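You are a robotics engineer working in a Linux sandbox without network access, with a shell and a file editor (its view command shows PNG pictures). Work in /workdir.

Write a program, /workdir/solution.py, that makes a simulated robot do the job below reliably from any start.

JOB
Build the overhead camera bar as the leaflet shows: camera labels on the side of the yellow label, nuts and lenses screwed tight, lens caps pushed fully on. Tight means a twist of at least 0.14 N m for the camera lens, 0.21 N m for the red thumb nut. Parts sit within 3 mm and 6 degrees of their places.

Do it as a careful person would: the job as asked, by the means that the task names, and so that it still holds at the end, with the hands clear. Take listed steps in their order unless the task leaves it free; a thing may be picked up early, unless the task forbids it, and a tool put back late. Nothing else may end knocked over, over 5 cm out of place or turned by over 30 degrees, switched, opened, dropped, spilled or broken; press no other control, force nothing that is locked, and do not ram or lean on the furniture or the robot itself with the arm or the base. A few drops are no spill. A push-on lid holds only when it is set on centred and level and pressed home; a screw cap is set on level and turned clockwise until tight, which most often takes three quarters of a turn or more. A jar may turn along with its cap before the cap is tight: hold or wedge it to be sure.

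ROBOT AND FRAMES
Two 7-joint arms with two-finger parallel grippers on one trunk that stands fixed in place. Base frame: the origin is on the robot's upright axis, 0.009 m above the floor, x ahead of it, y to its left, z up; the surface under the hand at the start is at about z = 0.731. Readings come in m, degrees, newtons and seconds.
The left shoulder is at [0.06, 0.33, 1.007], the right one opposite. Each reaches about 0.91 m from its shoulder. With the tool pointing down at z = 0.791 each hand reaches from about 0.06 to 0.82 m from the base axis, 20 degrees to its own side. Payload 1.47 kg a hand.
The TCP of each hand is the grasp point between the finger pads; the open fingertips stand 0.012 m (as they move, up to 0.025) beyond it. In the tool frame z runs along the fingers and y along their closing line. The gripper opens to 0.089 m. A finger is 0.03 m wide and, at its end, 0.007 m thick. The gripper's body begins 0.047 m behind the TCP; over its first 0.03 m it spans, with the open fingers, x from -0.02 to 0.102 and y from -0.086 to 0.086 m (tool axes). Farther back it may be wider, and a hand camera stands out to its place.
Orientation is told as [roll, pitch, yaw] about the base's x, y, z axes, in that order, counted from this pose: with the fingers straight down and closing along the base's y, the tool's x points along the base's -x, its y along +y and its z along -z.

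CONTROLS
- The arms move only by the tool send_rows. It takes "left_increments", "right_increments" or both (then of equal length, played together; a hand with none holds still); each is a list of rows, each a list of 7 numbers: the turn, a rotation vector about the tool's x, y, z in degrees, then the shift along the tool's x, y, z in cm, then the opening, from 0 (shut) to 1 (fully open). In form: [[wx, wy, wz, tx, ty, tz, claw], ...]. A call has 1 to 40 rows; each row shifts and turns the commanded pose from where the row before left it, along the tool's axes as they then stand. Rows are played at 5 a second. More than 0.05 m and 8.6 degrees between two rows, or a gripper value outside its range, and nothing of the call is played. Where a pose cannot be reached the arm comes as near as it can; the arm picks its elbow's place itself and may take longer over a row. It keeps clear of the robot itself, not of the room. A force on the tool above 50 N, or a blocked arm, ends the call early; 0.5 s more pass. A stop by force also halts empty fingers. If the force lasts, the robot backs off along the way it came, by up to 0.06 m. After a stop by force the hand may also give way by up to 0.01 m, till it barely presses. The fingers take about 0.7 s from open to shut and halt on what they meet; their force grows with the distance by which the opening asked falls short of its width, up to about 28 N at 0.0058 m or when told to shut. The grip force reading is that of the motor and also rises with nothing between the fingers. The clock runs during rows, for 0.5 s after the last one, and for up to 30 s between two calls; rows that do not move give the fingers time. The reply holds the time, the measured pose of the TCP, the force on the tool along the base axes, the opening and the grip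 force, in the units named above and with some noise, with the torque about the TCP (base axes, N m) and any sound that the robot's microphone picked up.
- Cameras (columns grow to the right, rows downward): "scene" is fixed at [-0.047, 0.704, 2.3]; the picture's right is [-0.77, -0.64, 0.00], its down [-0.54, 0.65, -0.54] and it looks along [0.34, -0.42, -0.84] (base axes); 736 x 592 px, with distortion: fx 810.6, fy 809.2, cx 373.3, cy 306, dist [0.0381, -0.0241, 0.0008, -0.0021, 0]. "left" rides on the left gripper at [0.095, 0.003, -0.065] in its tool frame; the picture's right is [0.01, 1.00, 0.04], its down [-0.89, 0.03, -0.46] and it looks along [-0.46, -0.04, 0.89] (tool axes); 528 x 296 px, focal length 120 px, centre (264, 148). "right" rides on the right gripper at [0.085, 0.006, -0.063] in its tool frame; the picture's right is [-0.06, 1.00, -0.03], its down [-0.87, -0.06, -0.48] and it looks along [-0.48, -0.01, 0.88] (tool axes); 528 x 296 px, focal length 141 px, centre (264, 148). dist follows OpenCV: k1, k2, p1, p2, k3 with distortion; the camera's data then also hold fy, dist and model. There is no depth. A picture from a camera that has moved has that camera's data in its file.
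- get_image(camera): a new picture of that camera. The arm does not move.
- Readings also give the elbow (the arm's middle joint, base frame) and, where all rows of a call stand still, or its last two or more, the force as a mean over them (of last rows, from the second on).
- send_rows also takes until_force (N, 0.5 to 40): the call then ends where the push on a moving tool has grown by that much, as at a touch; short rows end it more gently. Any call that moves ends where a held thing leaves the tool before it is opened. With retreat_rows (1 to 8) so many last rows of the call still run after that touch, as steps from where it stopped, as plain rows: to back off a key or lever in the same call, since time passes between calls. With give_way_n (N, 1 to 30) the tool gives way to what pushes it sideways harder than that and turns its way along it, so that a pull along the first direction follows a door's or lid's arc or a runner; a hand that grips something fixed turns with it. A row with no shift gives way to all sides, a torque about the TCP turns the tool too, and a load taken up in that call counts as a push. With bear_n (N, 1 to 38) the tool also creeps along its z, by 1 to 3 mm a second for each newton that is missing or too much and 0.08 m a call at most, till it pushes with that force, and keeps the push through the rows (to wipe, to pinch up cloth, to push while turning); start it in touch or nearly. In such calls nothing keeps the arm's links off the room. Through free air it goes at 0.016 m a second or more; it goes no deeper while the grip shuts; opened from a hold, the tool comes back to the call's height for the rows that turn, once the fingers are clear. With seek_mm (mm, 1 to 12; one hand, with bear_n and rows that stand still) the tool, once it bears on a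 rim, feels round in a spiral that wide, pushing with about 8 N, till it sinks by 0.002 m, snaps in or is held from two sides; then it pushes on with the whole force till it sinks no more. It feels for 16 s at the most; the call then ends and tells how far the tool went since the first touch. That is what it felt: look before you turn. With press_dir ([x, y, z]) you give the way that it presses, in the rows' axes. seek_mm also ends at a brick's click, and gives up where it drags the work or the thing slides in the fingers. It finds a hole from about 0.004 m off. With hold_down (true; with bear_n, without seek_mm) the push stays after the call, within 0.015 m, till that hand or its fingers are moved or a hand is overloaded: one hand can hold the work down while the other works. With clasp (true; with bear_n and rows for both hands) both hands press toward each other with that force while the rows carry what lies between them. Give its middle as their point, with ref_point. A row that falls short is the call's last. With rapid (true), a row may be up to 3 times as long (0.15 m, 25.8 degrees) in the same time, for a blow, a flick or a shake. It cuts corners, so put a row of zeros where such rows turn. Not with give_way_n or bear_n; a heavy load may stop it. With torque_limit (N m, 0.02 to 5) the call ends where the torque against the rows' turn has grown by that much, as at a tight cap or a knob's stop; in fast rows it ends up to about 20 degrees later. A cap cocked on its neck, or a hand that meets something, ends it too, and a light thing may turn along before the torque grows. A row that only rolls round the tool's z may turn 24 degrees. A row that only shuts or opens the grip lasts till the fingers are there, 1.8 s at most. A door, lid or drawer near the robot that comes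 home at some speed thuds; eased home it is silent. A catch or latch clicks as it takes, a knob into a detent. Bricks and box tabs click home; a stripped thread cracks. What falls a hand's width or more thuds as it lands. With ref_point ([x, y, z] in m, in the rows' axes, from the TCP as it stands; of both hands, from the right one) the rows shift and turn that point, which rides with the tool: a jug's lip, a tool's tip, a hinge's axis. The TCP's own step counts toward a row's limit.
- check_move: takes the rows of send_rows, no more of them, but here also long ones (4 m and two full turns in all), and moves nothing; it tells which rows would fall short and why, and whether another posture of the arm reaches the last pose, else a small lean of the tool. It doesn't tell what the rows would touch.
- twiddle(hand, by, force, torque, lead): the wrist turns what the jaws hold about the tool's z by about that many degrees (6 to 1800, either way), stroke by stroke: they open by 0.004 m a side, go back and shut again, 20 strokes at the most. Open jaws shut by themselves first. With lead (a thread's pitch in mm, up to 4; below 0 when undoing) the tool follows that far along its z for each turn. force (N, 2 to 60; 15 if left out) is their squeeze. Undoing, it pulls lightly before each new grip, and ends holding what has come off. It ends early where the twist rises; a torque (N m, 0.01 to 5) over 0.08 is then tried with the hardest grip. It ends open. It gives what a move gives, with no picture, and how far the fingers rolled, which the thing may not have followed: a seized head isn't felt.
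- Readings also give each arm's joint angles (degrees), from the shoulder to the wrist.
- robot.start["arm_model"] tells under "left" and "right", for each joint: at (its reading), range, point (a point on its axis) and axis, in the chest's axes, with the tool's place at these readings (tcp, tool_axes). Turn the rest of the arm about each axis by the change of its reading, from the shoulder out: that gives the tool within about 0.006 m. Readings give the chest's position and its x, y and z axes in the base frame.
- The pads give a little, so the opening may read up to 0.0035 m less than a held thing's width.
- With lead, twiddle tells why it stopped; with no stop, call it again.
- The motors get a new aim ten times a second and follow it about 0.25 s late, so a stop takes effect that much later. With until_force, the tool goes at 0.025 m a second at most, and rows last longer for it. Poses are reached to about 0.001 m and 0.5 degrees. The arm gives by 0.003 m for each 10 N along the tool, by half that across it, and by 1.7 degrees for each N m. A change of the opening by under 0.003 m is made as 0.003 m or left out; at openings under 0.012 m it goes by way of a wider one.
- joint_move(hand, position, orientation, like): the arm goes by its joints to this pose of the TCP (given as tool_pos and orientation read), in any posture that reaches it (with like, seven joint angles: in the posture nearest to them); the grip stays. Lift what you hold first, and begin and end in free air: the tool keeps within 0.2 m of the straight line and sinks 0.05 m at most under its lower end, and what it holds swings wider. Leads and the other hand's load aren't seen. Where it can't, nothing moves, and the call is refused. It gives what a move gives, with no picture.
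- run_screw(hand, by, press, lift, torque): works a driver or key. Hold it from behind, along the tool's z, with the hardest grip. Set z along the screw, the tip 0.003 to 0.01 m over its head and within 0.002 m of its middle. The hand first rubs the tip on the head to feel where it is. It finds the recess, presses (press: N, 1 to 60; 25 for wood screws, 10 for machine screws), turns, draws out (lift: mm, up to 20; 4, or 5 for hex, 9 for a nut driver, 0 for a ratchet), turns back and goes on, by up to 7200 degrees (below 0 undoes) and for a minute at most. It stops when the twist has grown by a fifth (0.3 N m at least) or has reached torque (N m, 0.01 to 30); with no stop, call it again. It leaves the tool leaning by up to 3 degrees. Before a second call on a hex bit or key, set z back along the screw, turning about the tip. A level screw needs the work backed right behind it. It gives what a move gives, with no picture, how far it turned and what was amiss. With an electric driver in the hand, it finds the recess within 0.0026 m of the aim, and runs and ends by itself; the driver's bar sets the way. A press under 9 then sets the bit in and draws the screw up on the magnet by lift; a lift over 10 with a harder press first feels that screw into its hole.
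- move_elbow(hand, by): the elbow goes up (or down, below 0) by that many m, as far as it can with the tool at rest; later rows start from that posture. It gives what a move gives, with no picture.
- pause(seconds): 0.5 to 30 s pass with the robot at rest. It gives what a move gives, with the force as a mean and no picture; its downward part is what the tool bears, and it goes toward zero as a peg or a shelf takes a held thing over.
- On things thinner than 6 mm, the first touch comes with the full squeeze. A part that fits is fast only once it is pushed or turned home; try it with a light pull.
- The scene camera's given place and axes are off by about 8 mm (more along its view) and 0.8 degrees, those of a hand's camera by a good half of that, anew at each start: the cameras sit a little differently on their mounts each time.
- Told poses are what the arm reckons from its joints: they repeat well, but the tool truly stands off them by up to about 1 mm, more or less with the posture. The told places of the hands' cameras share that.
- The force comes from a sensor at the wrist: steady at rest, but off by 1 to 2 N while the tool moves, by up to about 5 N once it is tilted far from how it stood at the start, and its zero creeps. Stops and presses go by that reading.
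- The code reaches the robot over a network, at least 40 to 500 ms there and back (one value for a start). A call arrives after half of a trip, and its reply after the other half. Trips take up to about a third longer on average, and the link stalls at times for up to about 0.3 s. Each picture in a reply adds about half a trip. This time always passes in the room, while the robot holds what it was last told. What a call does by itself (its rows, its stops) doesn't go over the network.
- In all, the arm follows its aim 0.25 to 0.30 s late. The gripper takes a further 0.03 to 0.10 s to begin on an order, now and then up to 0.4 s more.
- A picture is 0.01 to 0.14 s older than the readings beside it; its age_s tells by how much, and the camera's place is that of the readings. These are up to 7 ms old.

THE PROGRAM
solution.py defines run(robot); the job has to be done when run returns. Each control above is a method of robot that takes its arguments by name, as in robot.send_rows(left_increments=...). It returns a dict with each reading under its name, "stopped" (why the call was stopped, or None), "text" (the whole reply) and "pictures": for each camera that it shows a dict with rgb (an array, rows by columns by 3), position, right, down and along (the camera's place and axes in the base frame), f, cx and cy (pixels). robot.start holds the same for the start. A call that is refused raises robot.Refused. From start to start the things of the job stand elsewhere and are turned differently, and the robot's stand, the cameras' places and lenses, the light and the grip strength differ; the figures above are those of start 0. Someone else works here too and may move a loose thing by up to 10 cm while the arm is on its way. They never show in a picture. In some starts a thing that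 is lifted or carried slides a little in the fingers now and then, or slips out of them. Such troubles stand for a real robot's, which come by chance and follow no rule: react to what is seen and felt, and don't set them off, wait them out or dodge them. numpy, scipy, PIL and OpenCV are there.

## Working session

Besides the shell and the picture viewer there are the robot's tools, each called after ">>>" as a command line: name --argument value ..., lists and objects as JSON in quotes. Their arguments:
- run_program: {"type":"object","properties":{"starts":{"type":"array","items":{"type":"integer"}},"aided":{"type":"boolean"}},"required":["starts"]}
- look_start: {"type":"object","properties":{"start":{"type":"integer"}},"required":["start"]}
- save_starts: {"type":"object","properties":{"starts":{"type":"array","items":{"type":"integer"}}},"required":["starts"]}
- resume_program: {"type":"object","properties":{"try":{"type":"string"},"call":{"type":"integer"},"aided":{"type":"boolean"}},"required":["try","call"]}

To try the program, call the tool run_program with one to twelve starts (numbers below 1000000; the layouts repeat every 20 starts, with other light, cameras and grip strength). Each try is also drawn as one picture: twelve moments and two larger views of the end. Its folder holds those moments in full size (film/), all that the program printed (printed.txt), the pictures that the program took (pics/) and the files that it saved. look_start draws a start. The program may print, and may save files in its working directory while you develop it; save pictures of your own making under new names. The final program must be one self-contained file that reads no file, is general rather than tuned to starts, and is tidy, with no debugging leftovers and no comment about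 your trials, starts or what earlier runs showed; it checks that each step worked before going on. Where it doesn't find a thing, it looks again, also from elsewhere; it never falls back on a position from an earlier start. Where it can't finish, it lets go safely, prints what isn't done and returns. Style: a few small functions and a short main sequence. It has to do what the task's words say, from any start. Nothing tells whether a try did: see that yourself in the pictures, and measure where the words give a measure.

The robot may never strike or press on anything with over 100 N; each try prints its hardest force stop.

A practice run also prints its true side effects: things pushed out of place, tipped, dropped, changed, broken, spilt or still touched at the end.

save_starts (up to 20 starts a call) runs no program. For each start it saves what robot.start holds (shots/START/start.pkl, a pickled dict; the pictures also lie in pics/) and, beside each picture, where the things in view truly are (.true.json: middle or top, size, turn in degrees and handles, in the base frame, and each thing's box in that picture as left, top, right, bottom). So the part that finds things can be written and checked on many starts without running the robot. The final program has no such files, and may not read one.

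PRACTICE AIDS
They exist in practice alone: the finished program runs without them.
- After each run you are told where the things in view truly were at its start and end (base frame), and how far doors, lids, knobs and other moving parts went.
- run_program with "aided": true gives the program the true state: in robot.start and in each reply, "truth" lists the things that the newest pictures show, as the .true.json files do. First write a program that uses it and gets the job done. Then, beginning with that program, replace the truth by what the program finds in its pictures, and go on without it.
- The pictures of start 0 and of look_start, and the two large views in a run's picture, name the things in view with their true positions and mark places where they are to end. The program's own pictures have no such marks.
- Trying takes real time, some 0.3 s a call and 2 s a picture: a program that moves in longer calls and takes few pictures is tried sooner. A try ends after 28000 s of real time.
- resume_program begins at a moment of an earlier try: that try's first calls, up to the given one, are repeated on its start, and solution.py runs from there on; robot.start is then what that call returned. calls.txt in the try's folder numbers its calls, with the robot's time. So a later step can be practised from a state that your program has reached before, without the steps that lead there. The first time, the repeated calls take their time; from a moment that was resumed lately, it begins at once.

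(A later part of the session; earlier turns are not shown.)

```bash
cd /workdir && cat src/f_bench.py src/g_plan.py
```

```text
# ---------------------------------------------------------------- the workplace

CRUISE = 0.16
RECOGNISED, CERTAIN = 0.17, 0.27
REST_HEIGHT = 0.011


class Bench:
    """What is known of the table and the things on it, and how the arms get about over them."""

    def __init__(self, robot, seats):
        self.arms = [Arm(robot, "left"), Arm(robot, "right")]
        self.parked = set()
        self.open_seats = list(seats)
        self.survey_offsets = itertools.cycle((0, 0.05, -0.05))
        self.table, self.scale = TABLE_GUESS, 1.0
        self.bar, self.loose, self.fixtures, self.free_spots = None, [], [], []

    @property
    def things(self):
        return [self.bar] * bool(self.bar) + self.loose + self.fixtures

    def model(self, kind):
        return Thing(kind, shift(z=self.table), self.scale)

    def room(self, points, *but):
        """The distance from the points to the nearest thing."""
        low, high = points.min(0), points.max(0)
        return min([thing.distance(points) for thing in self.things if thing not in but
                    and norm(np.clip(thing.centre, low, high) - thing.centre) < norm(thing.shape.bounds.half) + 0.06]
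                   + [0.06])

    def ease(self, arm, pose, opening, *but):
        """How well an arm can stand at a pose: 0 if it cannot, up to 1 with room and joint travel to spare."""
        angles = arm.joints(pose)
        if not angles or not arm.joints(at_height(pose, self.table + CRUISE)):
            return 0.0
        points = apply(pose, hand_points(round(opening / 2 / MM)))
        room = self.room(points, *but) if points[:, 2].min() > self.table else 0.0
        return np.clip(room / 0.015, 0, 1) * (1 - (angles[6] / 200) ** 2) * min(angles[5] / 40, 1)

    def is_free(self, arm, pose):
        points = hand_points(round(arm.claw * FULL_OPENING / 2 / MM))
        if arm.held:
            points = np.vstack([points, apply(arm.held.frame, arm.held.shape.skin[0])])
        return arm.joints(pose, spare=0.002, roll_limit=170) and self.room(apply(pose, points)) > 2 * MM

    def lift(self, arm):
        if arm.aim[2, 3] < self.table + CRUISE - 0.01:
            arm.move(at_height(arm.aim, self.table + CRUISE), 0.02)

    def park(self, arm):
        if arm not in self.parked:
            self.lift(arm)
            arm.move(arm.drawn_in(at_height(arm.aim, 1.0)))
            arm.swing(tool_pose([0.3, arm.side * 0.62, 1.02], arm.side * 50))
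            self.parked.add(arm)

    def go_over(self, arm, goal):
        """Takes a hand to the cruising height over a pose, with the other arm out of its way."""
        self.park(self.arms[arm is self.arms[0]])
        self.parked.discard(arm)
        self.lift(arm)
        goal = at_height(goal, self.table + CRUISE)
        for stops in ([goal], [arm.drawn_in(goal), goal], [arm.drawn_in(arm.aim), arm.drawn_in(goal), goal]):
            if all(self.is_free(arm, pose) for leg in zip([arm.aim] + stops, stops) for pose in arm.way(*leg)[1:]):
                break
        else:
            raise Trouble("there is no free way")
        for stop in stops:
            arm.move(stop)
            if abs(arm.read("joint angles")[2]) > 28:
                with contextlib.suppress(Trouble):
                    arm.swing(stop)

    def view_from(self, arm, spot, twist):
        """A list with a view from straight over a spot; it is empty if the camera cannot get there."""
        for yaw, lean in itertools.product((twist, twist / 2, 0), (0, 15, 30)):
            pose = tool_pose(spot * LEVEL + (self.table + CRUISE) * Z, heading(spot - arm.shoulder) + yaw, lean)
            pose = shift(*(spot - (pose @ arm.mount)[:3, 3]) * LEVEL) @ pose
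            if self.ease(arm, pose, FULL_OPENING) > 0.3:
                self.go_over(arm, pose)
                return [arm.look()]
        return []

    def look_round(self, thing):
        """Views of a thing from three sides."""
        arm = min(self.arms, key=lambda arm: norm(thing.centre - arm.shoulder) + 0.15 * (arm in self.parked))
        around = shift(*thing.centre) @ turn(z=heading(thing.centre - arm.shoulder))
        spots = apply(around, [(-0.04, 0.13, 0), (0.13, 0, 0), (-0.04, -0.13, 0)])
        return [view for spot in spots
                for view in self.view_from(arm, spot, heading(around[:, 0]) - heading(spot - arm.shoulder))]

    def inspect(self, thing, may_have_fallen=False):
        """Looks closely at a thing to learn how it lies; if it is gone, looks nearby, and then all over."""
        views, others = self.look_round(thing), [other for other in self.things if other is not thing]
        best = best_way_round(thing, views, others, tumbled=may_have_fallen or thing.kind == "lens")
        if views and (best.score < CERTAIN or thing.kind in ("bar", "plate") or may_have_fallen):
            best = distinct([best] + self.search(thing, 1, views, others, may_have_fallen), 1)[0]
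        if best.score < RECOGNISED:
            self.survey()
            raise Trouble(f"the {thing.kind} was not where it should be")
        thing.pose, thing.score = best.pose, best.score
        if self.bar.distance(thing.centre) < 0.03:
            fit(self.bar, views, self.things)

    def survey(self):
        """Looks over the whole table, from new places each time, for the bar and the parts that are still loose."""
        views, offset = [], next(self.survey_offsets)
        for arm in sorted(self.arms, key=lambda arm: arm in self.parked):
            for row, (x, twist) in enumerate(((0.36, 130), (0.5, 70), (0.77, 0), (0.64, -70))):
                for y in (0.07, 0.23, 0.39, 0.55, 0.68)[::1 if row % 2 else -1]:
                    views += self.view_from(arm, np.array([x, arm.side * y + offset, 0]), arm.side * twist)
        if not self.fixtures:
            self.calibrate(views)
        self.recognise(views)

    def calibrate(self, views):
        """Measures the size of the kit, the cameras' seats and the table's height, and finds what stands fixed."""
        def easily_seen(slack):
            return [thing for kind in ("camera", "cap", "nut", "ring light")
                    for thing in find(self.model(kind), self.missing(kind), views, [], slack=slack)]

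        if len(things := easily_seen(slack=7)) < 4:
            raise Trouble("the kit is not to be seen")
        adjust(things, views, self.arms)
        self.scale, self.free_spots = things[0].scale, Plan(views, self.table).free_spots()
        self.touch_table()
        self.bar = self.find_one(self.model("bar"), views)
        adjust([self.bar] + easily_seen(slack=3), views, self.arms)
        self.scale = self.bar.scale
        plate = self.find_one(self.model("plate"), views)
        leaflet = find_leaflet(views, self.table, [plate, self.bar])
        self.fixtures = [leaflet, Thing("leaflet stand", leaflet.pose, 1.05), Thing("plate rest", plate.pose, self.scale)]

    def touch_table(self):
        """Feels for the table top: the pictures tell only how high the cameras are over it."""
        arm = min(self.arms, key=lambda arm: arm in self.parked)
        pose = tool_pose(self.free_spots[0] + finger_length(0) * Z, heading(self.free_spots[0] - arm.shoulder))
        arm.claw = 0.0
        self.go_over(arm, pose)
        arm.move(shift(z=0.04) @ pose)
        if not arm.lower(pose[2, 3] - 0.04, MM, 2.5):
            raise Trouble("the table is not to be felt")
        error = arm.pose[2, 3] - pose[2, 3]
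        self.lift(arm)
        self.table += error
        for each in self.arms:
            each.mount_error = inv(each.mount) @ shift(z=-error) @ each.mount @ each.mount_error

    def missing(self, kind):
        return sum(seat.kind == kind for seat in self.open_seats)

    def search(self, like, count, views, others, may_have_fallen=False):
        """So many things like a given one: lying in the usual way or, failing that, in any other."""
        others, found = [other for other in others if other.kind != "plate rest"], []
        for tumbled in (False, like.kind != "bar"):
            if sum(thing.score > CERTAIN for thing in found) < count or may_have_fallen:
                model = like.moved(shift(z=self.table + REST_HEIGHT * (like.kind == "plate" and not tumbled)))
                found = distinct(found + find(model, count, views, others, tumbled), count)
        return found

    def find_one(self, like, views):
        found = self.search(like, 1, views, self.fixtures)
        if not found or found[0].score < RECOGNISED:
            raise Trouble(f"the {like.kind} is not to be seen")
        return found[0]

    def recognise(self, views):
        self.bar, self.loose = self.find_one(self.bar, views), []
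        for kind in ("plate", "camera", "cap", "nut", "lens", "ring light", "spacer"):
            found = self.search(self.model(kind), self.missing(kind), views, self.things)
            if kind == self.open_seats[0].kind:
                found.append(best_way_round(self.open_seats[0].part(self.bar), views, self.things))
            self.loose += [thing for thing in distinct(found, self.missing(kind)) if thing.score > RECOGNISED]

    def add_to_bar(self, seat):
        part = seat.part(self.bar)
        place = np.array([seat.along, 0, seat.home]) * MM
        self.bar.shape = Shape(*self.bar.shape.solids,
                               *(replace(solid, centre=solid.centre + place) for solid in part.shape.solids))
        self.loose = [thing for thing in self.loose if norm(thing.centre - part.centre) > 0.015]
        self.open_seats.remove(seat)


# ---------------------------------------------------------------- planning

@dataclass(frozen=True)
class Seat:
    """A part's place along the bar and the heights of its foot, in millimetres of the nominal size."""
    kind: str
    along: float
    entry: float  # where it first meets the work
    rest: float  # where it comes to rest
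    home: float  # where it ends when fastened

    def part(self, bar, height=None):
        place = np.array([self.along, 0, height or self.rest]) * MM * bar.scale
        return Thing(self.kind, bar.pose @ shift(*place), bar.scale)

    def holds(self, thing, bar):
        wanted = self.part(bar)
        label_right = thing.kind != "camera" or thing.pose[:3, 1] @ wanted.pose[:3, 1] > 0.99
        return thing.upright and label_right and norm(thing.centre - wanted.centre) < 3 * MM


@dataclass
class Grasp:
    arm: Arm
    pose: np.ndarray
    width: float
    lean: float
    tip_by: float


FINGERTIPS_OVER_FOOT = {"camera": 15, "spacer": 8, "plate": -5, "nut": 6, "lens": 18, "ring light": 3, "cap": 2.5}
FINGER_PLAY = 0.014
PAD = np.mgrid[-15:16, 0:1, -30:1].reshape(3, -1).T * MM
TIPPING = [(60, -90), (-30, 90), (55, -90), (-35, 90)]
LEANS = (0, 15, -15, 25, -25, 35, 45, 55)


def grasp_pose(thing, table, yaw, lean, tip_by=0):
    """Where the tool holds a thing with its pads centred on it, and the width there."""
    pose = tool_pose(0 * Z, yaw, lean)
    width = 2 * thing.extent(pose[:3, 1])
    pad = apply(pose, PAD + finger_length(width) * Z)
    over_foot = FINGERTIPS_OVER_FOOT[thing.kind] if thing.upright else 3
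    height = max(thing.foot + (min(over_foot, 6) if lean else over_foot) * MM, table + 1.5 * MM) - pad[:, 2].min()
    point = -pad[pad[:, 2] + height < thing.centre[2] + thing.extent(Z)].mean(0) * LEVEL
    if tip_by:
        downward = -np.sign(tip_by) * turn(z=yaw)[:3, 0]
        point -= downward * max(((pad + point) @ downward).max() - thing.extent(downward) + 3.5 * MM, 0)
    return shift(*thing.centre * LEVEL + point + height * Z) @ pose, width


def grasps(bench, thing, stances):
    """The grasps that can be made with the given leans and tippings, the easiest first."""
    yaws = np.arange(0, 360, 15)
    if thing.kind in SQUARE or thing.lying:
        yaws = heading(thing.pose[:, 2 if thing.lying else 0]) + np.arange(0, 360, 180 if thing.kind == "plate" else 90)
    rated = []
    for (lean, tip_by), yaw in itertools.product(stances, yaws):
        if tip_by and thing.lying and np.sign(tip_by) * turn(z=yaw)[:3, 0] @ thing.pose[:3, 2] < 0.5:
            continue
        pose, width = grasp_pose(thing, bench.table, yaw, lean, tip_by)
        by_the_ends = abs(pose[:3, 1] @ thing.pose[:3, 2])
        rated += [(bench.ease(arm, pose, width + FINGER_PLAY, thing) * (1 - abs(lean) / 100) / (1 + by_the_ends),
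                   Grasp(arm, pose, width, lean, tip_by)) for arm in bench.arms]
    return [grasp for ease, grasp in sorted(rated, key=lambda entry: -entry[0]) if ease > 0.03]


def destinations(bench, thing, grasp, options):
    """Those of the options, copies of a thing, to which a grasp can take it, the easiest first."""
    eases = [bench.ease(grasp.arm, option.pose @ inv(thing.pose) @ grasp.pose, grasp.width + FINGER_PLAY, thing)
             for option in options]
    return [options[k] for k in np.argsort(eases)[::-1] if eases[k] > 0.1]


def seating_move(bench, thing, seat):
    """A grasp and a destination that take a thing straight to its seat, or None."""
    wanted = seat.part(bench.bar)
    options = [wanted.moved(wanted.pose @ turn(z=yaw))
               for yaw in range(0, 360, {"camera": 360, "plate": 180}.get(thing.kind, 15))]
    for grasp in grasps(bench, thing, [(lean, 0) for lean in (LEANS if thing.kind == "plate" else [0])]):
        for goal in destinations(bench, thing, grasp, options):
            return grasp, goal
    return None


def resting_places(bench, thing, grasp):
    """Copies of a thing, set down from a grasp on free spots of the table."""
    tipped = thing.turned(turn(*grasp.tip_by * grasp.pose[:3, 1] @ thing.pose[:3, :3]), bench.table)
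    centred = shift(*-tipped.centre * LEVEL) @ tipped.pose
    for spot in bench.free_spots:
        options = [thing.moved(shift(*spot * LEVEL) @ turn(z=yaw) @ centred) for yaw in range(0, 360, 20)]
        yield from [goal for goal in destinations(bench, thing, grasp, options)
                    if bench.room(apply(goal.frame, goal.shape.skin[0]), thing) > 0.03]


def staging_move(bench, thing, seat):
    """A grasp and a destination on the table from which a thing can be taken further, or None."""
    tipping = [] if thing.upright else grasps(bench, thing, TIPPING)
    for grasp in tipping[:4] + grasps(bench, thing, [(lean, 0) for lean in LEANS])[:6]:
        for goal in resting_places(bench, thing, grasp):
            if seating_move(bench, goal, seat) if goal.upright else grasps(bench, goal, TIPPING):
                return grasp, goal
    return None
```

```bash
cd /workdir && cat src/h_handle.py src/z_main.py dev/log.py
```

```text
# ---------------------------------------------------------------- handling

def approach(bench, arm, pose, thing, clearance):
    """Brings a hand close over a pose at a thing, and makes sure that the thing is still there."""
    bench.go_over(arm, pose)
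    arm.move(shift(z=clearance) @ pose, 0.02)
    seen = thing.moved(thing.pose)
    judge(seen, [arm.look()], [other for other in bench.things if other is not thing])
    if seen.score < RECOGNISED or norm(seen.centre - thing.centre) > 3 * MM:
        raise Trouble(f"the {thing.kind} has moved")
    return seen


def reach_round(bench, grasp, thing):
    grasp.arm.claw = (grasp.width + FINGER_PLAY) / FULL_OPENING
    approach(bench, grasp.arm, grasp.pose, thing, 0.04)
    if grasp.arm.lower(grasp.pose[2, 3], 4 * MM, 3) > 1.5 * MM:
        raise Trouble("the fingers met something")


def pick(bench, thing, grasp):
    arm = grasp.arm
    reach_round(bench, grasp, thing)
    arm.set_opening(0)
    if abs(arm.read("opening") + MM - grasp.width) > 3.5 * MM:
        release(arm)
        raise Trouble(f"the grip missed the {thing.kind}")
    bench.loose.remove(thing)
    held = thing.moved(inv(arm.pose) @ thing.pose)
    arm.held = held.moved(shift(y=-held.centre[1]) @ held.pose)


def release(arm):
    arm.held = None
    arm.set_opening(arm.read("opening") + 0.01)


def look_in_hand(arm, held, doubts):
    """Takes a view and fits a held part to it; returns the view and the part, in the tool's frame."""
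    view = arm.look()
    part = held.moved(view.tool @ held.pose)
    judge(part, [view], [], doubts, slack=8)
    part.pose = inv(view.tool) @ part.pose
    return view, part


def set_down(bench, arm, goal):
    pose = goal.pose @ inv(arm.held.pose)
    bench.go_over(arm, pose)
    arm.move(shift(z=0.025) @ pose, 0.02)
    arm.lower(pose[2, 3] - 3 * MM, 1.5 * MM, 2)
    if not arm.holding:
        raise Trouble(f"the {goal.kind} slipped out")
    release(arm)
    bench.loose.append(goal)


def insert(arm, entry, rest):
    """Feels the held part on to the work, which it meets with the tool at one height and rests on at the other."""
    unloaded = arm.read("force")
    for radius in np.array([1.5, 1.5, 2, 2.5, 3, 3]) * MM:
        if not arm.lower(max(min(entry, arm.aim[2, 3]) - 5 * MM, rest - 2 * MM), 0.6 * MM, 2):
            arm.lower(rest - 2 * MM, 1.5 * MM, 3)
        if not arm.holding:
            break
        if arm.pose[2, 3] < rest + 1.5 * MM:
            return
        arm.wiggle(radius)
        arm.play([shift(*np.clip(arm.read("force") - unloaded, -3, 3) * LEVEL * 0.4 * MM) @ arm.aim])
    raise Trouble(f"the {arm.held.kind} does not go on")


def put_in_seat(bench, arm, goal, seat):
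    on_bar, depth = inv(bench.bar.pose) @ goal.pose, (seat.entry - seat.rest) * MM * bench.scale
    _, at_first = look_in_hand(arm, arm.held, FLAT)
    bench.go_over(arm, goal.pose @ inv(arm.held.pose))
    views = []
    for clearance in (0.015, 0.004):
        view, now = look_in_hand(arm, at_first, UP_AND_DOWN)
        views.append(view)
        if now.score < 0.5 * at_first.score:
            raise Trouble(f"the {goal.kind} has turned in the fingers")
        if judge(bench.bar, views, bench.things + [now.moved(view.tool @ now.pose)]) < RECOGNISED:
            raise Trouble("the bar has moved")
        goal.pose = bench.bar.pose @ on_bar
        pose = goal.pose @ inv(now.pose @ inv(at_first.pose) @ arm.held.pose)
        arm.move(at_height(pose, arm.aim[2, 3]))
        if arm.lower(pose[2, 3] + depth + clearance, 5 * MM, 4):
            raise Trouble(f"the {goal.kind} met something")
    insert(arm, pose[2, 3] + depth, pose[2, 3])
    release(arm)
    bench.loose.append(goal)


def carry(bench, thing, grasp, goal, seat):
    """Takes a thing to a seat or, with none given, to a place on the table; it never ends holding it."""
    arm = grasp.arm
    pick(bench, thing, grasp)
    try:
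        if seat:
            put_in_seat(bench, arm, goal, seat)
        else:
            set_down(bench, arm, goal)
    except Trouble:
        bench.lift(arm)
        if arm.holding:
            set_down(bench, arm, next(resting_places(bench, thing, grasp), thing))
        else:
            arm.held = None
            bench.loose.append(thing.moved(shift(*(arm.pose[:3, 3] - thing.centre) * LEVEL) @ thing.pose))
            bench.inspect(bench.loose[-1], may_have_fallen=True)
        raise


# ---------------------------------------------------------------- the job

SEATS = [Seat(kind, along, *heights) for kind, places, *heights in (
    ("camera", POCKETS, 20, 14, 14),
    ("spacer", STUDS, 71.5, 20, 20),
    ("plate", [0], 71.5, 50, 50),
    ("nut", STUDS, 71.5, 60.7, 55),
    ("lens", POCKETS, 58, 56.9, 54),
    ("ring light", POCKETS, 94, 55, 55),
    ("cap", POCKETS, 94, 85, 85)) for along in places]
THREADS = {"nut": {"lead": 1.0, "torque": 0.28}, "lens": {"lead": 0.8, "torque": 0.21}}
CAP_FORCE = 36


def place(bench, seat):
    """Brings a part to its seat, by way of the table if need be, and makes sure that it sits there."""
    parts = [thing for thing in bench.loose if thing.kind == seat.kind]
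    if not parts:
        raise Trouble(f"no {seat.kind} is to be seen")
    thing = min(parts, key=lambda part: norm(part.centre - seat.part(bench.bar).centre))
    for _ in range(7):
        bench.inspect(thing)
        if seat.holds(thing, bench.bar):
            return
        seating = thing.upright and seating_move(bench, thing, seat)
        if not (move := seating or staging_move(bench, thing, seat)):
            break
        grasp, goal = move
        carry(bench, thing, grasp, goal, seating and seat)
        thing = goal
    raise Trouble(f"the {seat.kind} cannot be brought to its place")


def grasp_at(bench, seat):
    for grasp in grasps(bench, seat.part(bench.bar), [(0, 0)]):
        return grasp
    raise Trouble(f"the {seat.kind} is out of reach")


def screw_tight(bench, seat):
    grasp = grasp_at(bench, seat)
    reach_round(bench, grasp, bench.bar)
    for _ in range(2):
        stopped = grasp.arm.call("twiddle", hand=grasp.arm.name, by=1440, **THREADS[seat.kind])
        if "torque asked for" in (stopped or ""):
            return
    raise Trouble(f"the {seat.kind} does not come tight")


def press_home(bench, seat):
    grasp, cap = grasp_at(bench, seat), seat.part(bench.bar)
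    arm, on_top = grasp.arm, cap.centre[2] + cap.extent(Z) + finger_length(0)
    arm.claw = 0.0
    approach(bench, arm, at_height(grasp.pose, on_top), bench.bar, 0.012)
    arm.lower(on_top - 3 * MM, MM, 3)
    arm.play([arm.aim] * 15, bear_n=CAP_FORCE)
    if abs(arm.pose[2, 3] - on_top) > 2.5 * MM:
        raise Trouble("the cap is not fully on")


def insist(bench, step, seat):
    """Does a step; after any trouble it looks at the bar afresh and tries again."""
    for _ in range(7):
        try:
            return step(bench, seat)
        except Trouble as trouble:
            print(f"{seat.kind}: {trouble}; trying again")
        with contextlib.suppress(Trouble):
            bench.inspect(bench.bar)
    return step(bench, seat)


def run(robot):
    bench = Bench(robot, SEATS)
    try:
        bench.survey()
        bench.inspect(bench.bar)
        for seat in SEATS:
            insist(bench, place, seat)
            if seat.kind in THREADS:
                insist(bench, screw_tight, seat)
            if seat.kind == "cap":
                insist(bench, press_home, seat)
            bench.add_to_bar(seat)
    except Trouble as trouble:
        print(f"stopped: {trouble}")
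        print("not done:", ", ".join(seat.kind for seat in bench.open_seats))
    for arm in bench.arms:
        bench.park(arm)


# ---------------- dev logging
import pickle, time, traceback
np.set_printoptions(precision=1, suppress=True, linewidth=250)
_N = {'camera bar':'bar','clamp plate':'plate','blue camera':'camera','ring light':'ring light','orange lens cap':'cap','bar spacer':'spacer','camera lens':'lens','red thumb nut':'nut'}
_S = dict(n=2, bench=None, truth=[], clock=0, calls=0, depth=0)
def log(*a):
    with open('log.txt', 'a') as f: print('%6.1f c%d p%d' % (_S['clock'], _S['calls'], _S['n']), *a, file=f)
def vs_truth(t):
    ts = [u for u in _S['truth'] if _N.get(u['name']) == t.kind]
    if not ts: return ''
    u = min(ts, key=lambda u: norm(u['centre'] - t.centre))
    c = t.centre if t.kind != 'bar' else t.pose[:3, 3] + u['size'][2] / 2 * Z
    return 'err %s yaw %.0f tilt %s' % ((c - u['centre']) * 1000, wrap(heading(t.pose[:, 0]) - u['yaw']) if t.kind in SQUARE else 0, u['tilt'])
def desc(t): return '%s %s up%.0f h%.0f sc%.2f' % (t.kind, t.centre * 1000, t.pose[2, 2], heading(t.pose[:, 2 if t.lying else 0]), t.score)
def pack(t): return (t.kind, t.pose.copy(), t.scale, [(s.centre, s.half, s.corner, s.colour) for s in t.shape.solids] if t.kind == 'bar' else None)
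def state(b):
    return dict(table=b.table, scale=b.scale, bar=b.bar and pack(b.bar), loose=[pack(t) for t in b.loose], fixtures=[pack(t) for t in b.fixtures], spots=np.array(b.free_spots), seats=len(b.open_seats), parked=[a.name for a in b.parked], calls=_S['calls'],
                arms={a.name: dict(mount=a.mount, mount_error=a.mount_error, calibrated=a.calibrated, white=a.white, claw=a.claw, aim=a.aim, held=a.held and pack(a.held)) for a in b.arms})
class Spy:
    def __init__(s, robot): s.robot = robot; s.start = robot.start; s.Refused = robot.Refused
    def __getattr__(s, name):
        def f(**k):
            _S['calls'] += 1
            r = getattr(s.robot, name)(**k); _S['clock'] = r.get('clock', _S['clock'])
            if name == 'get_image':
                _S['n'] += 1; _S['truth'] = r.get('truth') or []
                if b := _S['bench']:
                    a = [a for a in b.arms if a.name == k['camera']][0]; p = dict(r['pictures'][a.name]); del p['rgb']
                    with open('views.pkl', 'ab') as o: pickle.dump(dict(p, n=_S['n'], cam=a.name, opening=a.read('opening'), truth=_S['truth'], state=state(b)), o)
            else:
                h = k.get('hand') or ('left' if 'left_increments' in k else 'right')
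                if r.get('sound') or name == 'twiddle' or 'bear_n' in k or (r['stopped'] and 'as much as was asked' not in r['stopped']):
                    log('  !', name, r['stopped'], r.get('sound', ''), r.get('fingers rolled', ''), np.array(r[h + '_tool_pos']) * 1000, r[h + '_force'], r[h + '_opening'])
            return r
        return f
def hook(owner, name, after=None, before=None):
    inner = getattr(owner, name) if owner else globals()[name]
    def f(*a, **k):
        if before: before(*a, **k)
        try: r = inner(*a, **k)
        except Trouble as e:
            if not hasattr(e, 'told'): e.told = 1; log('TROUBLE in', name, e)
            raise
        if after: after(r, *a, **k)
        return r
    f.__name__ = name
    setattr(owner, name, f) if owner else globals().__setitem__(name, f)
hook(Bench, '__init__', lambda r, b, *a: _S.update(bench=b))
hook(Bench, 'survey', lambda r, b, *a: log('survey table %.1f scale %.4f' % (b.table * 1000, b.scale), len(b.loose), *['\n      ' + desc(t) for t in b.things[:-2]]))
hook(Bench, 'touch_table', lambda r, b: log('touched %.1f' % (b.table * 1000)), lambda b: log('seen %.1f' % (b.table * 1000)))
hook(Bench, 'inspect', lambda r, b, t: log('inspect', desc(t), vs_truth(t)))
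hook(Bench, 'go_over')
hook(Bench, 'add_to_bar', lambda r, b, s: (log('DONE', s.kind, s.along), pickle.dump(state(b), open('state%d.pkl' % _S['calls'], 'wb'))))
hook(None, 'approach', lambda r, b, a, p, t, c: log(' approach', (r.centre - t.centre) @ a.aim[:3, :3] * 1000, 'sc%.2f' % r.score))
hook(None, 'pick', lambda r, b, t, g: log(' picked', g.arm.name, 'lean', g.lean, g.tip_by, 'w %.1f/%.1f' % (g.arm.read('opening') * 1000, g.width * 1000), g.arm.read('force'), 'J', g.arm.read('joint angles')))
hook(None, 'look_in_hand', lambda r, a, *t: log('  hold', r[1].centre * 1000, 'sc%.2f' % r[1].score, vs_truth(r[1].moved(r[0].tool @ r[1].pose))))
hook(None, 'insert', lambda r, a, e, z: log('  in %.1f' % (1000 * (a.pose[2, 3] - z)), a.read('force')), lambda a, e, z: (_S.update(depth=z), log('  bar', desc(_S['bench'].bar), vs_truth(_S['bench'].bar), 'lag', (a.pose - a.aim)[:3, 3] * 1000, a.read('force'))))
hook(Arm, 'wiggle', lambda r, a, *k: log('  wiggled at %.1f' % (1000 * (a.pose[2, 3] - _S['depth'])), a.read('force')))
for _f in ('place', 'screw_tight', 'press_home', 'put_in_seat', 'set_down'): hook(None, _f)
_run = run
def run(robot):
    t0 = time.time()
    try: _run(Spy(robot))
    except Exception: log(traceback.format_exc()); print(traceback.format_exc()[-600:])
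    print('end clock', _S['clock'], 'real', round(time.time() - t0), 'cpu', round(time.process_time()))
```

```bash
cd /workdir && cat dev/off.py dev/show.py dev/sub.py; ls runs | tail -12; cut -c1-220 runs/023_start101/log.txt
```

```text
# offline helpers: exec src and load recorded views
import glob,pickle,types,sys,time,os
for f in sorted(glob.glob('/workdir/src/[a-y]_*.py')): exec(compile(open(f).read(),f,'exec'))
np.set_printoptions(precision=4,suppress=True,linewidth=200)
NAMES={'camera bar':'bar','clamp plate':'plate','blue camera':'camera','ring light':'ring light','orange lens cap':'cap','bar spacer':'spacer','camera lens':'lens','red thumb nut':'nut'}
def load(run):
    raw=pickle.load(open(f'/workdir/runs/{run}/views.pkl','rb')); arms={}; views=[]
    for v in raw:
        if v['cam'] not in arms:
            a=Arm.__new__(Arm); a.name=v['cam']; a.side=1 if a.name=='left' else -1; a.shoulder=np.array([.06,.33*a.side,1.007]); a.mount=v['mount']; a.mount_error=np.eye(4); a.calibrated=False; a.white=np.ones(3)*180; arms[a.name]=a
        w=View(arms[v['cam']],v,v['opening']); w.tag=v['tag']; w.raw=v; views.append(w)
    return [arms[k] for k in sorted(arms)],views
def truth_things(views):
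    T={}
    for v in views:
        for t in v.raw['truth']: T[t['name'],tuple(t['centre'])]=t
    s=[t['size'][0]/.35 for t in T.values() if t['name']=='camera bar'][0]; out=[]
    for t in T.values():
        if t['name'] not in NAMES: continue
        k=NAMES[t['name']]; P=shift(*t['centre'])@turn(z=t['yaw'])
        if t['tilt']==90: P=P@turn(y=-90)
        out.append(Thing(k,P@shift(z=-t['size'][2]/2),s))
    z0=np.mean([t.pose[2,3] for t in out if t.kind not in('lens','plate')])
    for t in out:
        if t.kind not in('lens','plate'): t.pose[2,3]=z0
    return out
def crop(view,thing,others=(),size=300,zoom=None,draw=True,centre=None,span=None):
    pts,px,nr=view.edges(thing,others)
    if len(px)<3: return np.zeros((size,size,3),np.uint8)
    c=(px.min(0)+px.max(0))/2 if centre is None else view.project(centre); r=span or (px.max(0)-px.min(0)).max()/2+6
    k=size/2/r; M=np.array([[k,0,size/2-k*c[0]],[0,k,size/2-k*c[1]]])
    im=cv2.warpAffine(np.ascontiguousarray(view.raw['rgb'][:,:,::-1]),M,(size,size),flags=cv2.INTER_CUBIC)
    im=(255*(im/255.)**.7).astype(np.uint8)
    if draw:
        for p in px@M[:,:2].T+M[:,2]: cv2.circle(im,tuple(np.round(p*16).astype(int)),14,(0,255,0),-1,cv2.LINE_AA,4)
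    return im
def sheet(ims,n=5,name='/workdir/tmp/m.png'):
    ims=list(ims)
    while len(ims)%n: ims.append(ims[0]*0)
    cv2.imwrite(name,np.vstack([np.hstack(ims[i:i+n]) for i in range(0,len(ims),n)]))
def err6(P): return np.r_[P[:3,3]*1000,turn_between(np.eye(4),P)]
def calibrated(n):
    arms,views=load(f'010_start{n}' if n<20 else f'021_start{n}'); views=[v for v in views if n<20 or v.tag=='early']; errs,ts=pickle.load(open(f'/workdir/tmp/cal{n}.pkl','rb'))
    for a,e in zip(arms,errs): a.mount_error=e; a.calibrated=True
    return arms,views,[Thing(*t) for t in ts]
def regress(sets,maxd=.22):
    from collections import defaultdict
    G=defaultdict(list)
    for views,things in sets:
        for v in views:
            for t in things:
                if norm(t.pose[:3,3]-v.pose[:3,3])>maxd+(.1 if t.kind in('bar','plate') else 0): continue
                m=v.match(t,things)
                if not m: continue
                push=m.slopes()[0][:,:3]@t.frame[:3,:3]; miss=m.misses()
                for k,s in enumerate(SHAPES[t.kind]):
                    q=m.points-s.centre; b=np.abs(q[:,:2])-s.half[:2]+s.corner
                    on=np.abs(norm(np.maximum(b,0),axis=1)-s.corner)<1e-4
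                    n=unit(np.maximum(b,0)*np.sign(q[:,:2]))
                    for name,sel in (('top',np.abs(q[:,2]-s.half[2])<1e-6),('bot',np.abs(q[:,2]+s.half[2])<1e-6),('side',np.abs(q[:,2])<s.half[2]-1e-6)):
                        i=on&sel
                        G[t.kind,tuple(np.round(np.r_[2*s.half[:2],s.centre[2]-s.half[2],s.centre[2]+s.half[2]]*1000,1).tolist()),name].append(np.c_[(push[i,:2]*n[i]).sum(1)/2000,push[i,2]/1000,miss[i],m.weights[i]])
    for key,r in G.items():
        r=np.vstack(r)
        if len(r)<150: continue
        x=np.zeros(2)
        for _ in range(20):
            w=r[:,3]/(1+((r[:,2]-r[:,:2]@x)/.7)**2)**2; x=np.linalg.solve(r[:,:2].T*w@r[:,:2]+np.eye(2),r[:,:2].T*w@r[:,2])
        print(key,len(r),'dD %.2f dz %.2f mad %.2f w %.2f'%(*x,np.median(np.abs(r[:,2]-r[:,:2]@x)),r[:,3].mean()))
exec(open('/workdir/src/z_main.py').read())
def unpack(p):
    t=Thing(*p[:3])
    if p[3]: t.shape=Shape(*[Solid(*s) for s in p[3]])
    return t
class Rec:
    def __init__(s,run):
        s.dir=glob.glob(f'/workdir/runs/{run}')[0]; s.raw={}
        with open(s.dir+'/views.pkl','rb') as f:
            while f.peek(1): v=pickle.load(f); s.raw[v['n']]=v
        s.files=sorted([f for f in glob.glob(s.dir+'/pics/*.png') if not os.path.basename(f).startswith('000')],key=lambda f:int(os.path.basename(f).split('_')[0]))
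        s.files=s.files[len(s.files)-len(s.raw):]; s.first=min(s.raw)
    def bench(s,n):
        st=s.raw[n]['state']; b=Bench.__new__(Bench); b.arms=[]
        for name,d in st['arms'].items():
            a=Arm.__new__(Arm); a.name=name; a.side=1 if name=='left' else -1; a.shoulder=np.array([.06,.33*a.side,1.007]); a.__dict__.update(d); a.held=d['held'] and unpack(d['held']); b.arms.append(a)
        b.table,b.scale,b.free_spots=st['table'],st['scale'],list(st['spots']); b.bar=st['bar'] and unpack(st['bar']); b.loose=[unpack(p) for p in st['loose']]; b.fixtures=[unpack(p) for p in st['fixtures']]
        b.open_seats=SEATS[len(SEATS)-st['seats']:]; b.parked={a for a in b.arms if a.name in st['parked']}
        return b
    def view(s,n,b=None):
        b=b or s.bench(n); v=dict(s.raw[n]); v['rgb']=cv2.imread(s.files[n-s.first])[:,:,::-1]
        w=View(b.arms[v['cam']=='right'],v,v['opening']); w.raw=v; w.bench=b; w.n=n; return w
def overlay(v,things,k=1.4):
    im=cv2.resize(np.ascontiguousarray(v.raw['rgb'][:,:,::-1]),None,fx=k,fy=k,interpolation=cv2.INTER_CUBIC)
    for t in things:
        for p in (v.edges(t,things)[1]+.5)*k-.5: cv2.circle(im,tuple(np.round(p*16).astype(int)),10,(0,255,0),-1,cv2.LINE_AA,4)
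    cv2.putText(im,str(v.n),(5,20),0,.6,(0,0,255),2); return im
def held(v): return v.arm.held.moved(v.tool@v.arm.held.pose)
exec(open('/workdir/dev/off.py').read())
r=Rec(sys.argv[1]); ims=[]
for n in map(int,sys.argv[2:]):
    v=r.view(n); b=v.bench; ims.append(overlay(v,[t for t in b.things if 'stand' not in t.kind and 'rest' not in t.kind]+([held(v)] if v.arm.held else [])))
sheet(ims,2)
def sub(p,*pairs):
    p='/workdir/'+p; s=open(p).read()
    for a,b in pairs:
        assert a in s,(p,a); s=s.replace(a,b)
    open(p,'w').write(s)
def cut(p,a,b,new):
    """replace from the start of a up to (not including) b"""
    p='/workdir/'+p; s=open(p).read(); i=s.index(a); j=s.index(b,i) if b else len(s)
    open(p,'w').write(s[:i]+new+s[j:])
021_start25
021_start26
021_start27
021_start28
021_start39
021_start40
022_start101
022_start103
023_start101
023_start102
023_start103
023_start107
 118.6 c90 p44 seen 740.0
 144.9 c95 p44 touched 744.0
 144.9 c95 p44 survey table 744.0 scale 0.9547 17 
      bar [463.3  62.4 778.2] up1 h90 sc0.57 
      plate [728.1  66.8 757.4] up1 h94 sc0.60 
      camera [506.7 277.  765. ] up1 h-117 sc0.50 
      camera [605.1 133.8 765. ] up1 h108 sc0.50 
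      camera [439.6 323.9 765. ] up1 h168 sc0.46 
      cap [653.8 -30.8 749.8] up1 h74 sc0.59 
      cap [ 548.8 -268.5  749.8] up1 h-23 sc0.58 
      cap [ 757.1 -180.5  749.8] up1 h75 sc0.56 
      nut [ 668.  -302.1  752.2] up1 h18 sc0.45 
      nut [ 707.7 -257.4  752.2] up1 h31 sc0.44 
      lens [546.3 400.2 759.5] up0 h166 sc0.60 
      lens [587.5 341.5 759.5] up0 h-72 sc0.60 
      lens [669.2 407.  759.5] up0 h130 sc0.58 
      ring light [773.9 130.5 750.7] up1 h4 sc0.81 
      ring light [647.5  72.6 750.7] up1 h50 sc0.74 
      ring light [ 601.3 -458.   750.7] up1 h-3 sc0.70 
      spacer [653.4 295.8 758.4] up1 h-4 sc0.67 
      spacer [582.7 187.1 758.4] up1 h-28 sc0.62 
      leaflet [944.1  23.3 910.7] up0 h-175 sc0.00
 183.8 c102 p47 inspect bar [463.1  61.8 778.2] up1 h90 sc0.55 err [ 0.1 -0.2 -0.5] yaw -0 tilt 0
 195.4 c108 p50 inspect camera [605.6 133.3 765. ] up1 h109 sc0.57 err [-0.4 -0.7 -1. ] yaw 1 tilt 0
 208.3 c114 p51  approach [-0.8  0.5  0. ] sc0.43
 212.5 c116 p51  picked left lean 0 0 w 38.5/38.2 [-0.1  0.4 -0.7] J [ 19.6  34.2   0.3 101.1  -0.3  44.6 -51.5]
 212.5 c117 p52   hold [-0.9  0.1 19.2] sc0.42 err [ 0.1  0.5 -1. ] yaw -2 tilt 0
 217.6 c120 p53   hold [-0.9  0.1 19.2] sc0.40 err [-0.3 -0.  -0.4] yaw -1 tilt 0
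 223.2 c123 p54   hold [-0.9  0.1 19.2] sc0.38 err [-0.   0.7 -0.4] yaw -1 tilt 0
 225.8 c125 p54   bar bar [463.   61.8 778.2] up1 h90 sc0.28 err [ 0.  -0.2 -0.5] yaw -0 tilt 0 lag [-0.2 -0.1 -0.9] [ 0.2  0.  -1.3]
 230.8 c127 p54   in -0.0 [ 0.3  0.5 -0.1]
 241.9 c135 p57 inspect camera [462.5 -57.3 778.4] up1 h90 sc0.47 err [-0.5 -0.3 -0.6] yaw -0 tilt 0
 241.9 c135 p57 DONE camera -125
 252.1 c141 p60 inspect camera [506.2 276.2 765. ] up1 h-117 sc0.52 err [-0.8 -0.8 -1. ] yaw 0 tilt 0
 256.6 c144 p61  approach [-0.3 -0.4 -0. ] sc0.32
 261.2 c146 p61  picked left lean 0 0 w 38.5/38.2 [ 0.   0.1 -0.5] J [ 24.8  15.1 -17.7 133.1   8.8  32.7 -26.6]
 261.2 c147 p62   hold [ 0.3  1.  18.5] sc0.40 err [-0.9 -0.3 -0.9] yaw 0 tilt 0
 268.6 c150 p63   hold [ 0.3  1.  18.6] sc0.38 err [-0.7  0.4 -0.3] yaw -0 tilt 0
 274.2 c153 p64   hold [ 0.3  1.  18.7] sc0.37 err [-0.4  0.5 -0.9] yaw 0 tilt 0
 276.8 c155 p64   bar bar [462.7  62.7 778.2] up1 h90 sc0.48 err [-0.3  0.7 -0.5] yaw -0 tilt 0 lag [-1.3  1.3 -0.1] [ 0.1  0.5 -1.1]
 284.5 c157 p64   wiggled at 3.1 [-0.1 -2.4 -1. ]
 287.5 c159 p64   in -0.4 [-0.2  0.1 -0.1]
 301.1 c167 p67 inspect camera [462.6  62.6 778.4] up1 h90 sc0.44 err [-0.4 -0.4 -0.6] yaw -0 tilt 0
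 301.1 c167 p67 DONE camera 0
 312.4 c174 p70 inspect camera [439.6 323.3 765. ] up1 h168 sc0.54 err [-0.4 -0.7 -1. ] yaw -0 tilt 0
 316.9 c177 p71  approach [-0.2 -0.  -0. ] sc0.32
 321.4 c179 p71  picked left lean 0 0 w 38.5/38.2 [ 0.4  0.6 -0.7] J [-13.    4.3  13.6 147.6  -2.2  28.4  -9.6]
 321.4 c180 p72   hold [-0.1  0.4 18.7] sc0.42 err [-0.7 -0.2 -1.3] yaw -1 tilt 0
 327.0 c183 p73   hold [-0.1  0.4 18.5] sc0.42 err [-0.8  0.  -0.5] yaw -0 tilt 0
 332.6 c186 p74   hold [-0.1  0.4 18.7] sc0.41 err [-0.9  0.4 -0.7] yaw -0 tilt 0
 335.2 c188 p74   bar bar [462.3  62.6 778.2] up1 h90 sc0.59 err [-0.7  0.6 -0.5] yaw -0 tilt 0 lag [-0.1  1.1 -0. ] [-0.1  0.6 -1.2]
 342.8 c190 p74   wiggled at 2.8 [ 0.2  0.2 -1. ]
 346.1 c192 p74   in -0.3 [ 0.2  0.1 -0.9]
 359.1 c201 p77 inspect camera [462.7 182.5 778.4] up1 h90 sc0.45 err [-0.3 -0.5 -0.6] yaw -0 tilt 0
 359.1 c201 p77 DONE camera 125
 368.2 c207 p80 inspect spacer [582.5 186.5 758.4] up1 h-41 sc0.53 err [-0.5 -0.5 -0.6] yaw 0 tilt 0
 372.7 c210 p81  approach [-0.1 -0.2 -0. ] sc0.40
 376.9 c212 p81  picked left lean 0 0 w 17.3/16.8 [-0.2  0.5 -0.4] J [ 30.3  29.9 -15.9 111.3  12.1  40.4  -7.9]
 376.9 c213 p82   hold [ 0.3  0.6 19.1] sc0.38 err [-0.5 -0.9 -0.3] yaw 0 tilt 0
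 382.1 c216 p83   hold [ 0.3  0.6 19.3] sc0.53 err [-0.3 -0.6 -1. ] yaw 0 tilt 0
 385.9 c219 p84   hold [ 0.3  0.6 19.3] sc0.53 err [-0.8 -0.4 -0.7] yaw 0 tilt 0
 388.6 c221 p84   bar bar [462.8  62.2 778.2] up1 h90 sc0.56 err [-0.2 -0.8 -0.5] yaw -0 tilt 0 lag [-0.3 -0.1  0.1] [-0.4  0.5 -0.7]
 399.4 c223 p84   in 0.0 [-0.3  0.5 -0.1]
 410.6 c231 p87 inspect spacer [462.7   2.8 777.5] up1 h-77 sc0.59 err [-0.3 -0.2 -0.5] yaw 0 tilt 0
 410.6 c231 p87 DONE spacer -62.5
 422.6 c238 p90 inspect spacer [653.4 295.6 758.4] up1 h-8 sc0.56 err [-0.6 -0.4 -0.6] yaw 0 tilt 0
 427.1 c241 p91 TROUBLE in approach the spacer has moved
 437.4 c248 p94 inspect bar [462.4  62.6 778.2] up1 h90 sc0.55 err [-0.6 -0.4 -0.5] yaw -0 tilt 0
 450.6 c254 p97 inspect spacer [753.2 301.9 758.4] up1 h52 sc0.79 err [290.2 298.9 -19.6] yaw 0 tilt 0
 455.8 c257 p98  approach [ 0.3 -0.2 -0. ] sc0.48
 459.9 c259 p98  picked left lean 0 0 w 17.3/16.8 [-0.4  0.5 -0.6] J [ 3.3 58.9 -1.8 58.5  1.7 62.5  1.5]
 459.9 c260 p99   hold [-0.2  0.5 19.6] sc0.36 err [-0.6 -0.8 -0.6] yaw 0 tilt 0
 465.9 c263 p100   hold [-0.2  0.5 19.7] sc0.55 err [-0.5 -0.5 -1.2] yaw 0 tilt 0
 469.7 c266 p101   hold [-0.2  0.5 19.7] sc0.54 err [-0.4 -0.5 -0.8] yaw 0 tilt 0
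 472.4 c268 p101   bar bar [462.8  62.6 778.2] up1 h90 sc0.57 err [-0.2 -0.4 -0.5] yaw -0 tilt 0 lag [-0.4  0.2  0.7] [-0.2  0.7 -0.6]
 483.3 c270 p101   in 0.0 [-0.4  0.5 -0.4]
 494.4 c278 p104 inspect spacer [462.6 122.  777.5] up1 h10 sc0.58 err [-0.4  0.  -0.5] yaw 0 tilt 0
 494.4 c278 p104 DONE spacer 62.5
 504.5 c284 p107 inspect plate [728.3  67.4 757.4] up1 h94 sc0.62 err [-0.7 -0.6 -0.6] yaw -0 tilt 0
 511.4 c287 p108  approach [0.9 0.3 0.3] sc0.51
 515.9 c289 p108  picked left lean 15 0 w 43.9/43.9 [-0.5  0.5 -0.3] J [  8.1  61.   17.1  59.4  -1.2  55.6 -69.6]
 515.9 c290 p109   hold [-0.7  0.8 20.3] sc0.40 err [-1.  -1.7 -0.5] yaw -0 tilt 0
 521.2 c293 p110   hold [-0.5  0.8 19.4] sc0.51 err [-0.9 -0.4  0.3] yaw 0 tilt 0
 521.2 c293 p110 TROUBLE in put_in_seat the bar has moved
 544.8 c305 p113 inspect bar [462.6  62.6 778.2] up1 h90 sc0.55 err [-0.4 -0.4 -0.5] yaw -0 tilt 0
 558.1 c311 p116 inspect plate [728.6  67.9 757.4] up1 h94 sc0.62 err [-0.4 -0.1 -0.6] yaw -0 tilt 0
 564.9 c314 p117  approach [1.  0.4 0.3] sc0.54
 569.6 c316 p117  picked left lean 15 0 w 43.9/43.9 [-0.2  0.   0. ] J [ 17.2  60.    0.4  58.8  16.2  56.7 -77.3]
 569.6 c317 p118   hold [-1.7  0.9 19.8] sc0.41 err [-1.1 -1.  -0.2] yaw -0 tilt 0
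 575.0 c320 p119   hold [-1.5  0.9 19.1] sc0.51 err [-0.7 -1.1  0.3] yaw 0 tilt 0
 575.0 c320 p119 TROUBLE in put_in_seat the bar has moved
 597.4 c331 p122 inspect bar [462.4  62.5 778.2] up1 h90 sc0.55 err [-0.6 -0.5 -0.5] yaw -0 tilt 0
 610.8 c337 p125 inspect plate [728.9  68.4 757.4] up1 h94 sc0.63 err [-1.1 -0.6 -0.6] yaw -0 tilt 0
 617.6 c340 p126  approach [1.  0.  0.3] sc0.52
 622.2 c342 p126  picked left lean 15 0 w 43.9/43.9 [-0.6  0.6  0. ] J [ 13.6  60.    6.8  59.1   9.8  55.9 -74.6]
 622.2 c343 p127   hold [-0.6  0.8 20.5] sc0.39 err [-0.3 -1.4 -0.4] yaw -0 tilt 0
 627.5 c346 p128   hold [-0.4  0.8 19.6] sc0.51 err [-0.5 -0.8  0.4] yaw -0 tilt 0
 627.5 c346 p128 TROUBLE in put_in_seat the bar has moved
 649.9 c357 p131 inspect bar [462.3  62.6 778.2] up1 h90 sc0.55 err [-0.7 -0.4 -0.5] yaw -0 tilt 0
 663.6 c363 p134 inspect plate [729.9  69.8 757.4] up1 h94 sc0.62 err [-0.1 -0.2 -0.6] yaw -0 tilt 0
 670.5 c366 p135  approach [0.9 0.5 0.3] sc0.53
 675.0 c368 p135  picked left lean 15 0 w 43.9/43.9 [-0.1  0.4 -0.4] J [  9.3  61.2  14.4  58.2   1.8  56.4 -71.6]
 675.0 c369 p136   hold [-0.1  0.8 21.1] sc0.40 err [-0.8 -1.4 -0.3] yaw -0 tilt 0
 680.4 c372 p137   hold [-0.5  0.8 22.6] sc0.49 err [-1.  -0.4 -0.1] yaw 0 tilt 0
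 680.4 c372 p137 TROUBLE in put_in_seat the bar has moved
 702.5 c383 p140 inspect bar [462.4  62.6 778.2] up1 h90 sc0.55 err [-0.6 -0.4 -0.5] yaw -0 tilt 0
 716.0 c389 p143 inspect plate [731.7  71.8 757.4] up1 h94 sc0.63 err [-0.3 -0.2 -0.6] yaw -0 tilt 0
 723.0 c392 p144  approach [1.  0.3 0.3] sc0.52
 727.5 c394 p144  picked left lean 15 0 w 43.9/43.9 [-0.4  0.4 -0.6] J [  6.3  62.2  19.7  57.7  -3.7  56.4 -69.2]
 727.5 c395 p145   hold [ 0.8  0.8 21. ] sc0.40 err [-1.3 -1.2 -0.3] yaw -0 tilt 0
 734.3 c399 p146   hold [ 1.   0.8 20.2] sc0.48 err [-0.6 -1.  -0.1] yaw 0 tilt 0
 734.3 c399 p146 TROUBLE in put_in_seat the bar has moved
 756.6 c410 p149 inspect bar [462.4  62.5 778.2] up1 h90 sc0.55 err [-0.6 -0.5 -0.5] yaw -0 tilt 0
 770.5 c416 p152 inspect plate [732.5  72.1 757.4] up1 h94 sc0.64 err [-0.5  0.1 -0.6] yaw 0 tilt 0
 777.4 c419 p153  approach [0.8 0.2 0.2] sc0.54
 782.0 c421 p153  picked left lean 15 0 w 43.9/43.9 [ 0.   0.2 -0.4] J [ 11.   61.1  11.   57.7   5.5  56.6 -72.5]
 782.0 c422 p154   hold [-0.8  0.8 20.9] sc0.42 err [-1.3 -0.7 -0.1] yaw 0 tilt 0
 783.6 c423 p154   ! send_rows stopped in row 5 (left hand): the held thing left the tool; the commanded pose is now the measured one   [732.4  76.3 845.4] [-0.1, -0.1, -1.0] 0.0
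 783.6 c423 p154 TROUBLE in go_over stopped in row 5 (left hand): the held thing left the tool; the commanded pose is now the measured one
 794.1 c430 p157 Traceback (most recent call last):
  File "solution.py", line 1166, in carry
    put_in_seat(bench, arm, goal, seat)
    ~~~~~~~~~~~^^^^^^^^^^^^^^^^^^^^^^^^
  File "solution.py", line 1310, in f
    try: r = inner(*a, **k)
             ~~~~~^^^^^^^^^
  File "solution.py", line 1141, in put_in_seat
    bench.go_over(arm, goal.pose @ inv(arm.held.pose))
    ~~~~~~~~~~~~~^^^^^^^^^^^^^^^^^^^^^^^^^^^^^^^^^^^^^
  File "solution.py", line 1310, in f
    try: r = inner(*a, **k)
             ~~~~~^^^^^^^^^
  File "solution.py", line 838, in go_over
    self.lift(arm)
    ~~~~~~~~~^^^^^
  File "solution.py", line 825, in lift
    arm.move(at_height(arm.aim, self.table + CRUISE), 0.02)
    ~~~~~~~~^^^^^^^^^^^^^^^^^^^^^^^^^^^^^^^^^^^^^^^^^^^^^^^
  File "solution.py", line 194, in move
    raise Trouble(stopped)
<run_path>.Trouble: stopped in row 5 (left hand): the held thing left the tool; the commanded pose is now the measured one

During handling of the above exception, another exception occurred:

Traceback (most recent call last):
  File "solution.py", line 1333, in run
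    try: _run(Spy(robot))
         ~~~~^^^^^^^^^^^^
  File "solution.py", line 1258, in run
    insist(bench, place, seat)
    ~~~~~~^^^^^^^^^^^^^^^^^^^^
  File "solution.py", line 1244, in insist
    return step(bench, seat)
  File "solution.py", line 1310, in f
    try: r = inner(*a, **k)
             ~~~~~^^^^^^^^^
  File "solution.py", line 1208, in place
    carry(bench, thing, grasp, goal, seating and seat)
    ~~~~~^^^^^^^^^^^^^^^^^^^^^^^^^^^^^^^^^^^^^^^^^^^^^
  File "solution.py", line 1176, in carry
    bench.inspect(bench.loose[-1], may_have_fallen=True)
    ~~~~~~~~~~~~~^^^^^^^^^^^^^^^^^^^^^^^^^^^^^^^^^^^^^^^
  File "solution.py", line 1314, in f
    if after: after(r, *a, **k)
              ~~~~~^^^^^^^^^^^^
TypeError: <lambda>() got an unexpected keyword argument 'may_have_fallen'
```

```bash
cd /workdir && for s in 102 103 107; do echo == $s; grep -E "TROUBLE|  ! |DONE|plate|survey" runs/023_start$s/log.txt | cut -c1-190; done
```

```text
== 102
 152.3 c96 p44 survey table 734.4 scale 1.0312 17 
      plate [690.2  69.6 748. ] up1 h92 sc0.57 
 212.7 c113 p51 TROUBLE in approach the camera has moved
 261.4 c139 p60   ! send_rows stopped in row 12 (left hand): the held thing left the tool; the commanded pose is now the measured one   [611.5 203.6 835.2] [0.2, 0.0, 0.3] 0.0
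 261.4 c139 p60 TROUBLE in put_in_seat the camera met something
== 103
 172.3 c96 p44 survey table 734.8 scale 0.9484 17 
      plate [644.    8.5 748.2] up1 h81 sc0.52 
 270.0 c133 p56 DONE camera -125
 334.4 c165 p66 DONE camera 0
 398.5 c197 p76 DONE camera 125
 464.9 c230 p85 DONE spacer -62.5
 473.9 c234 p87 TROUBLE in place the spacer cannot be brought to its place
 498.8 c246 p93 TROUBLE in place the spacer cannot be brought to its place
 525.8 c259 p99 TROUBLE in place the spacer cannot be brought to its place
 554.9 c273 p105 TROUBLE in place the spacer cannot be brought to its place
 583.7 c287 p111 TROUBLE in place the spacer cannot be brought to its place
 612.8 c301 p117 TROUBLE in place the spacer cannot be brought to its place
 641.7 c315 p123 TROUBLE in place the spacer cannot be brought to its place
 670.8 c329 p129 TROUBLE in place the spacer cannot be brought to its place
== 107
 155.1 c95 p44 survey table 734.1 scale 0.9341 17 
      plate [ 704.6 -271.5  747.5] up1 h78 sc0.62 
 283.9 c146 p59 DONE camera -125
 307.3 c156 p62 TROUBLE in approach the camera has moved
 459.6 c255 p107 survey table 734.1 scale 0.9341 16 
      plate [ 704.8 -270.9  747.5] up1 h78 sc0.56 
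 459.6 c255 p107 TROUBLE in inspect the camera was not where it should be
 661.5 c342 p129 DONE camera 0
 771.9 c394 p141 DONE camera 125
 873.2 c444 p153 DONE spacer -62.5
 976.0 c495 p166 DONE spacer 62.5
 985.5 c501 p169 inspect plate [ 704.9 -272.1  747.5] up1 h78 sc0.60 err [ 0.9 -0.1 -1.5] yaw -0 tilt 0
1002.2 c510 p172 TROUBLE in put_in_seat the bar has moved
1037.0 c527 p178 inspect plate [ 705.5 -271.   747.5] up1 h78 sc0.60 err [ 0.5 -0.  -1.5] yaw -0 tilt 0
1053.6 c536 p181 TROUBLE in put_in_seat the bar has moved
1089.3 c553 p187 inspect plate [ 705.7 -270.1  747.5] up1 h78 sc0.61 err [ 0.7 -0.1 -1.5] yaw 0 tilt 0
1106.0 c562 p190 TROUBLE in put_in_seat the bar has moved
1142.6 c579 p196 inspect plate [ 705.8 -267.9  747.5] up1 h78 sc0.60 err [ 0.8  0.1 -1.5] yaw 0 tilt 0
1157.3 c586 p198   ! send_rows stopped in row 5 (right hand): the held thing left the tool; the commanded pose is now the measured one   [ 705.8 -263.3  845.4] [-0.9, 0.4, -0.3] 0.0
1157.3 c586 p198 TROUBLE in go_over stopped in row 5 (right hand): the held thing left the tool; the commanded pose is now the measured one
```

```bash
cd /workdir && python3 dev/show.py 023_start101 108 109 110 155 156 157
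```

```text
(no output)
```

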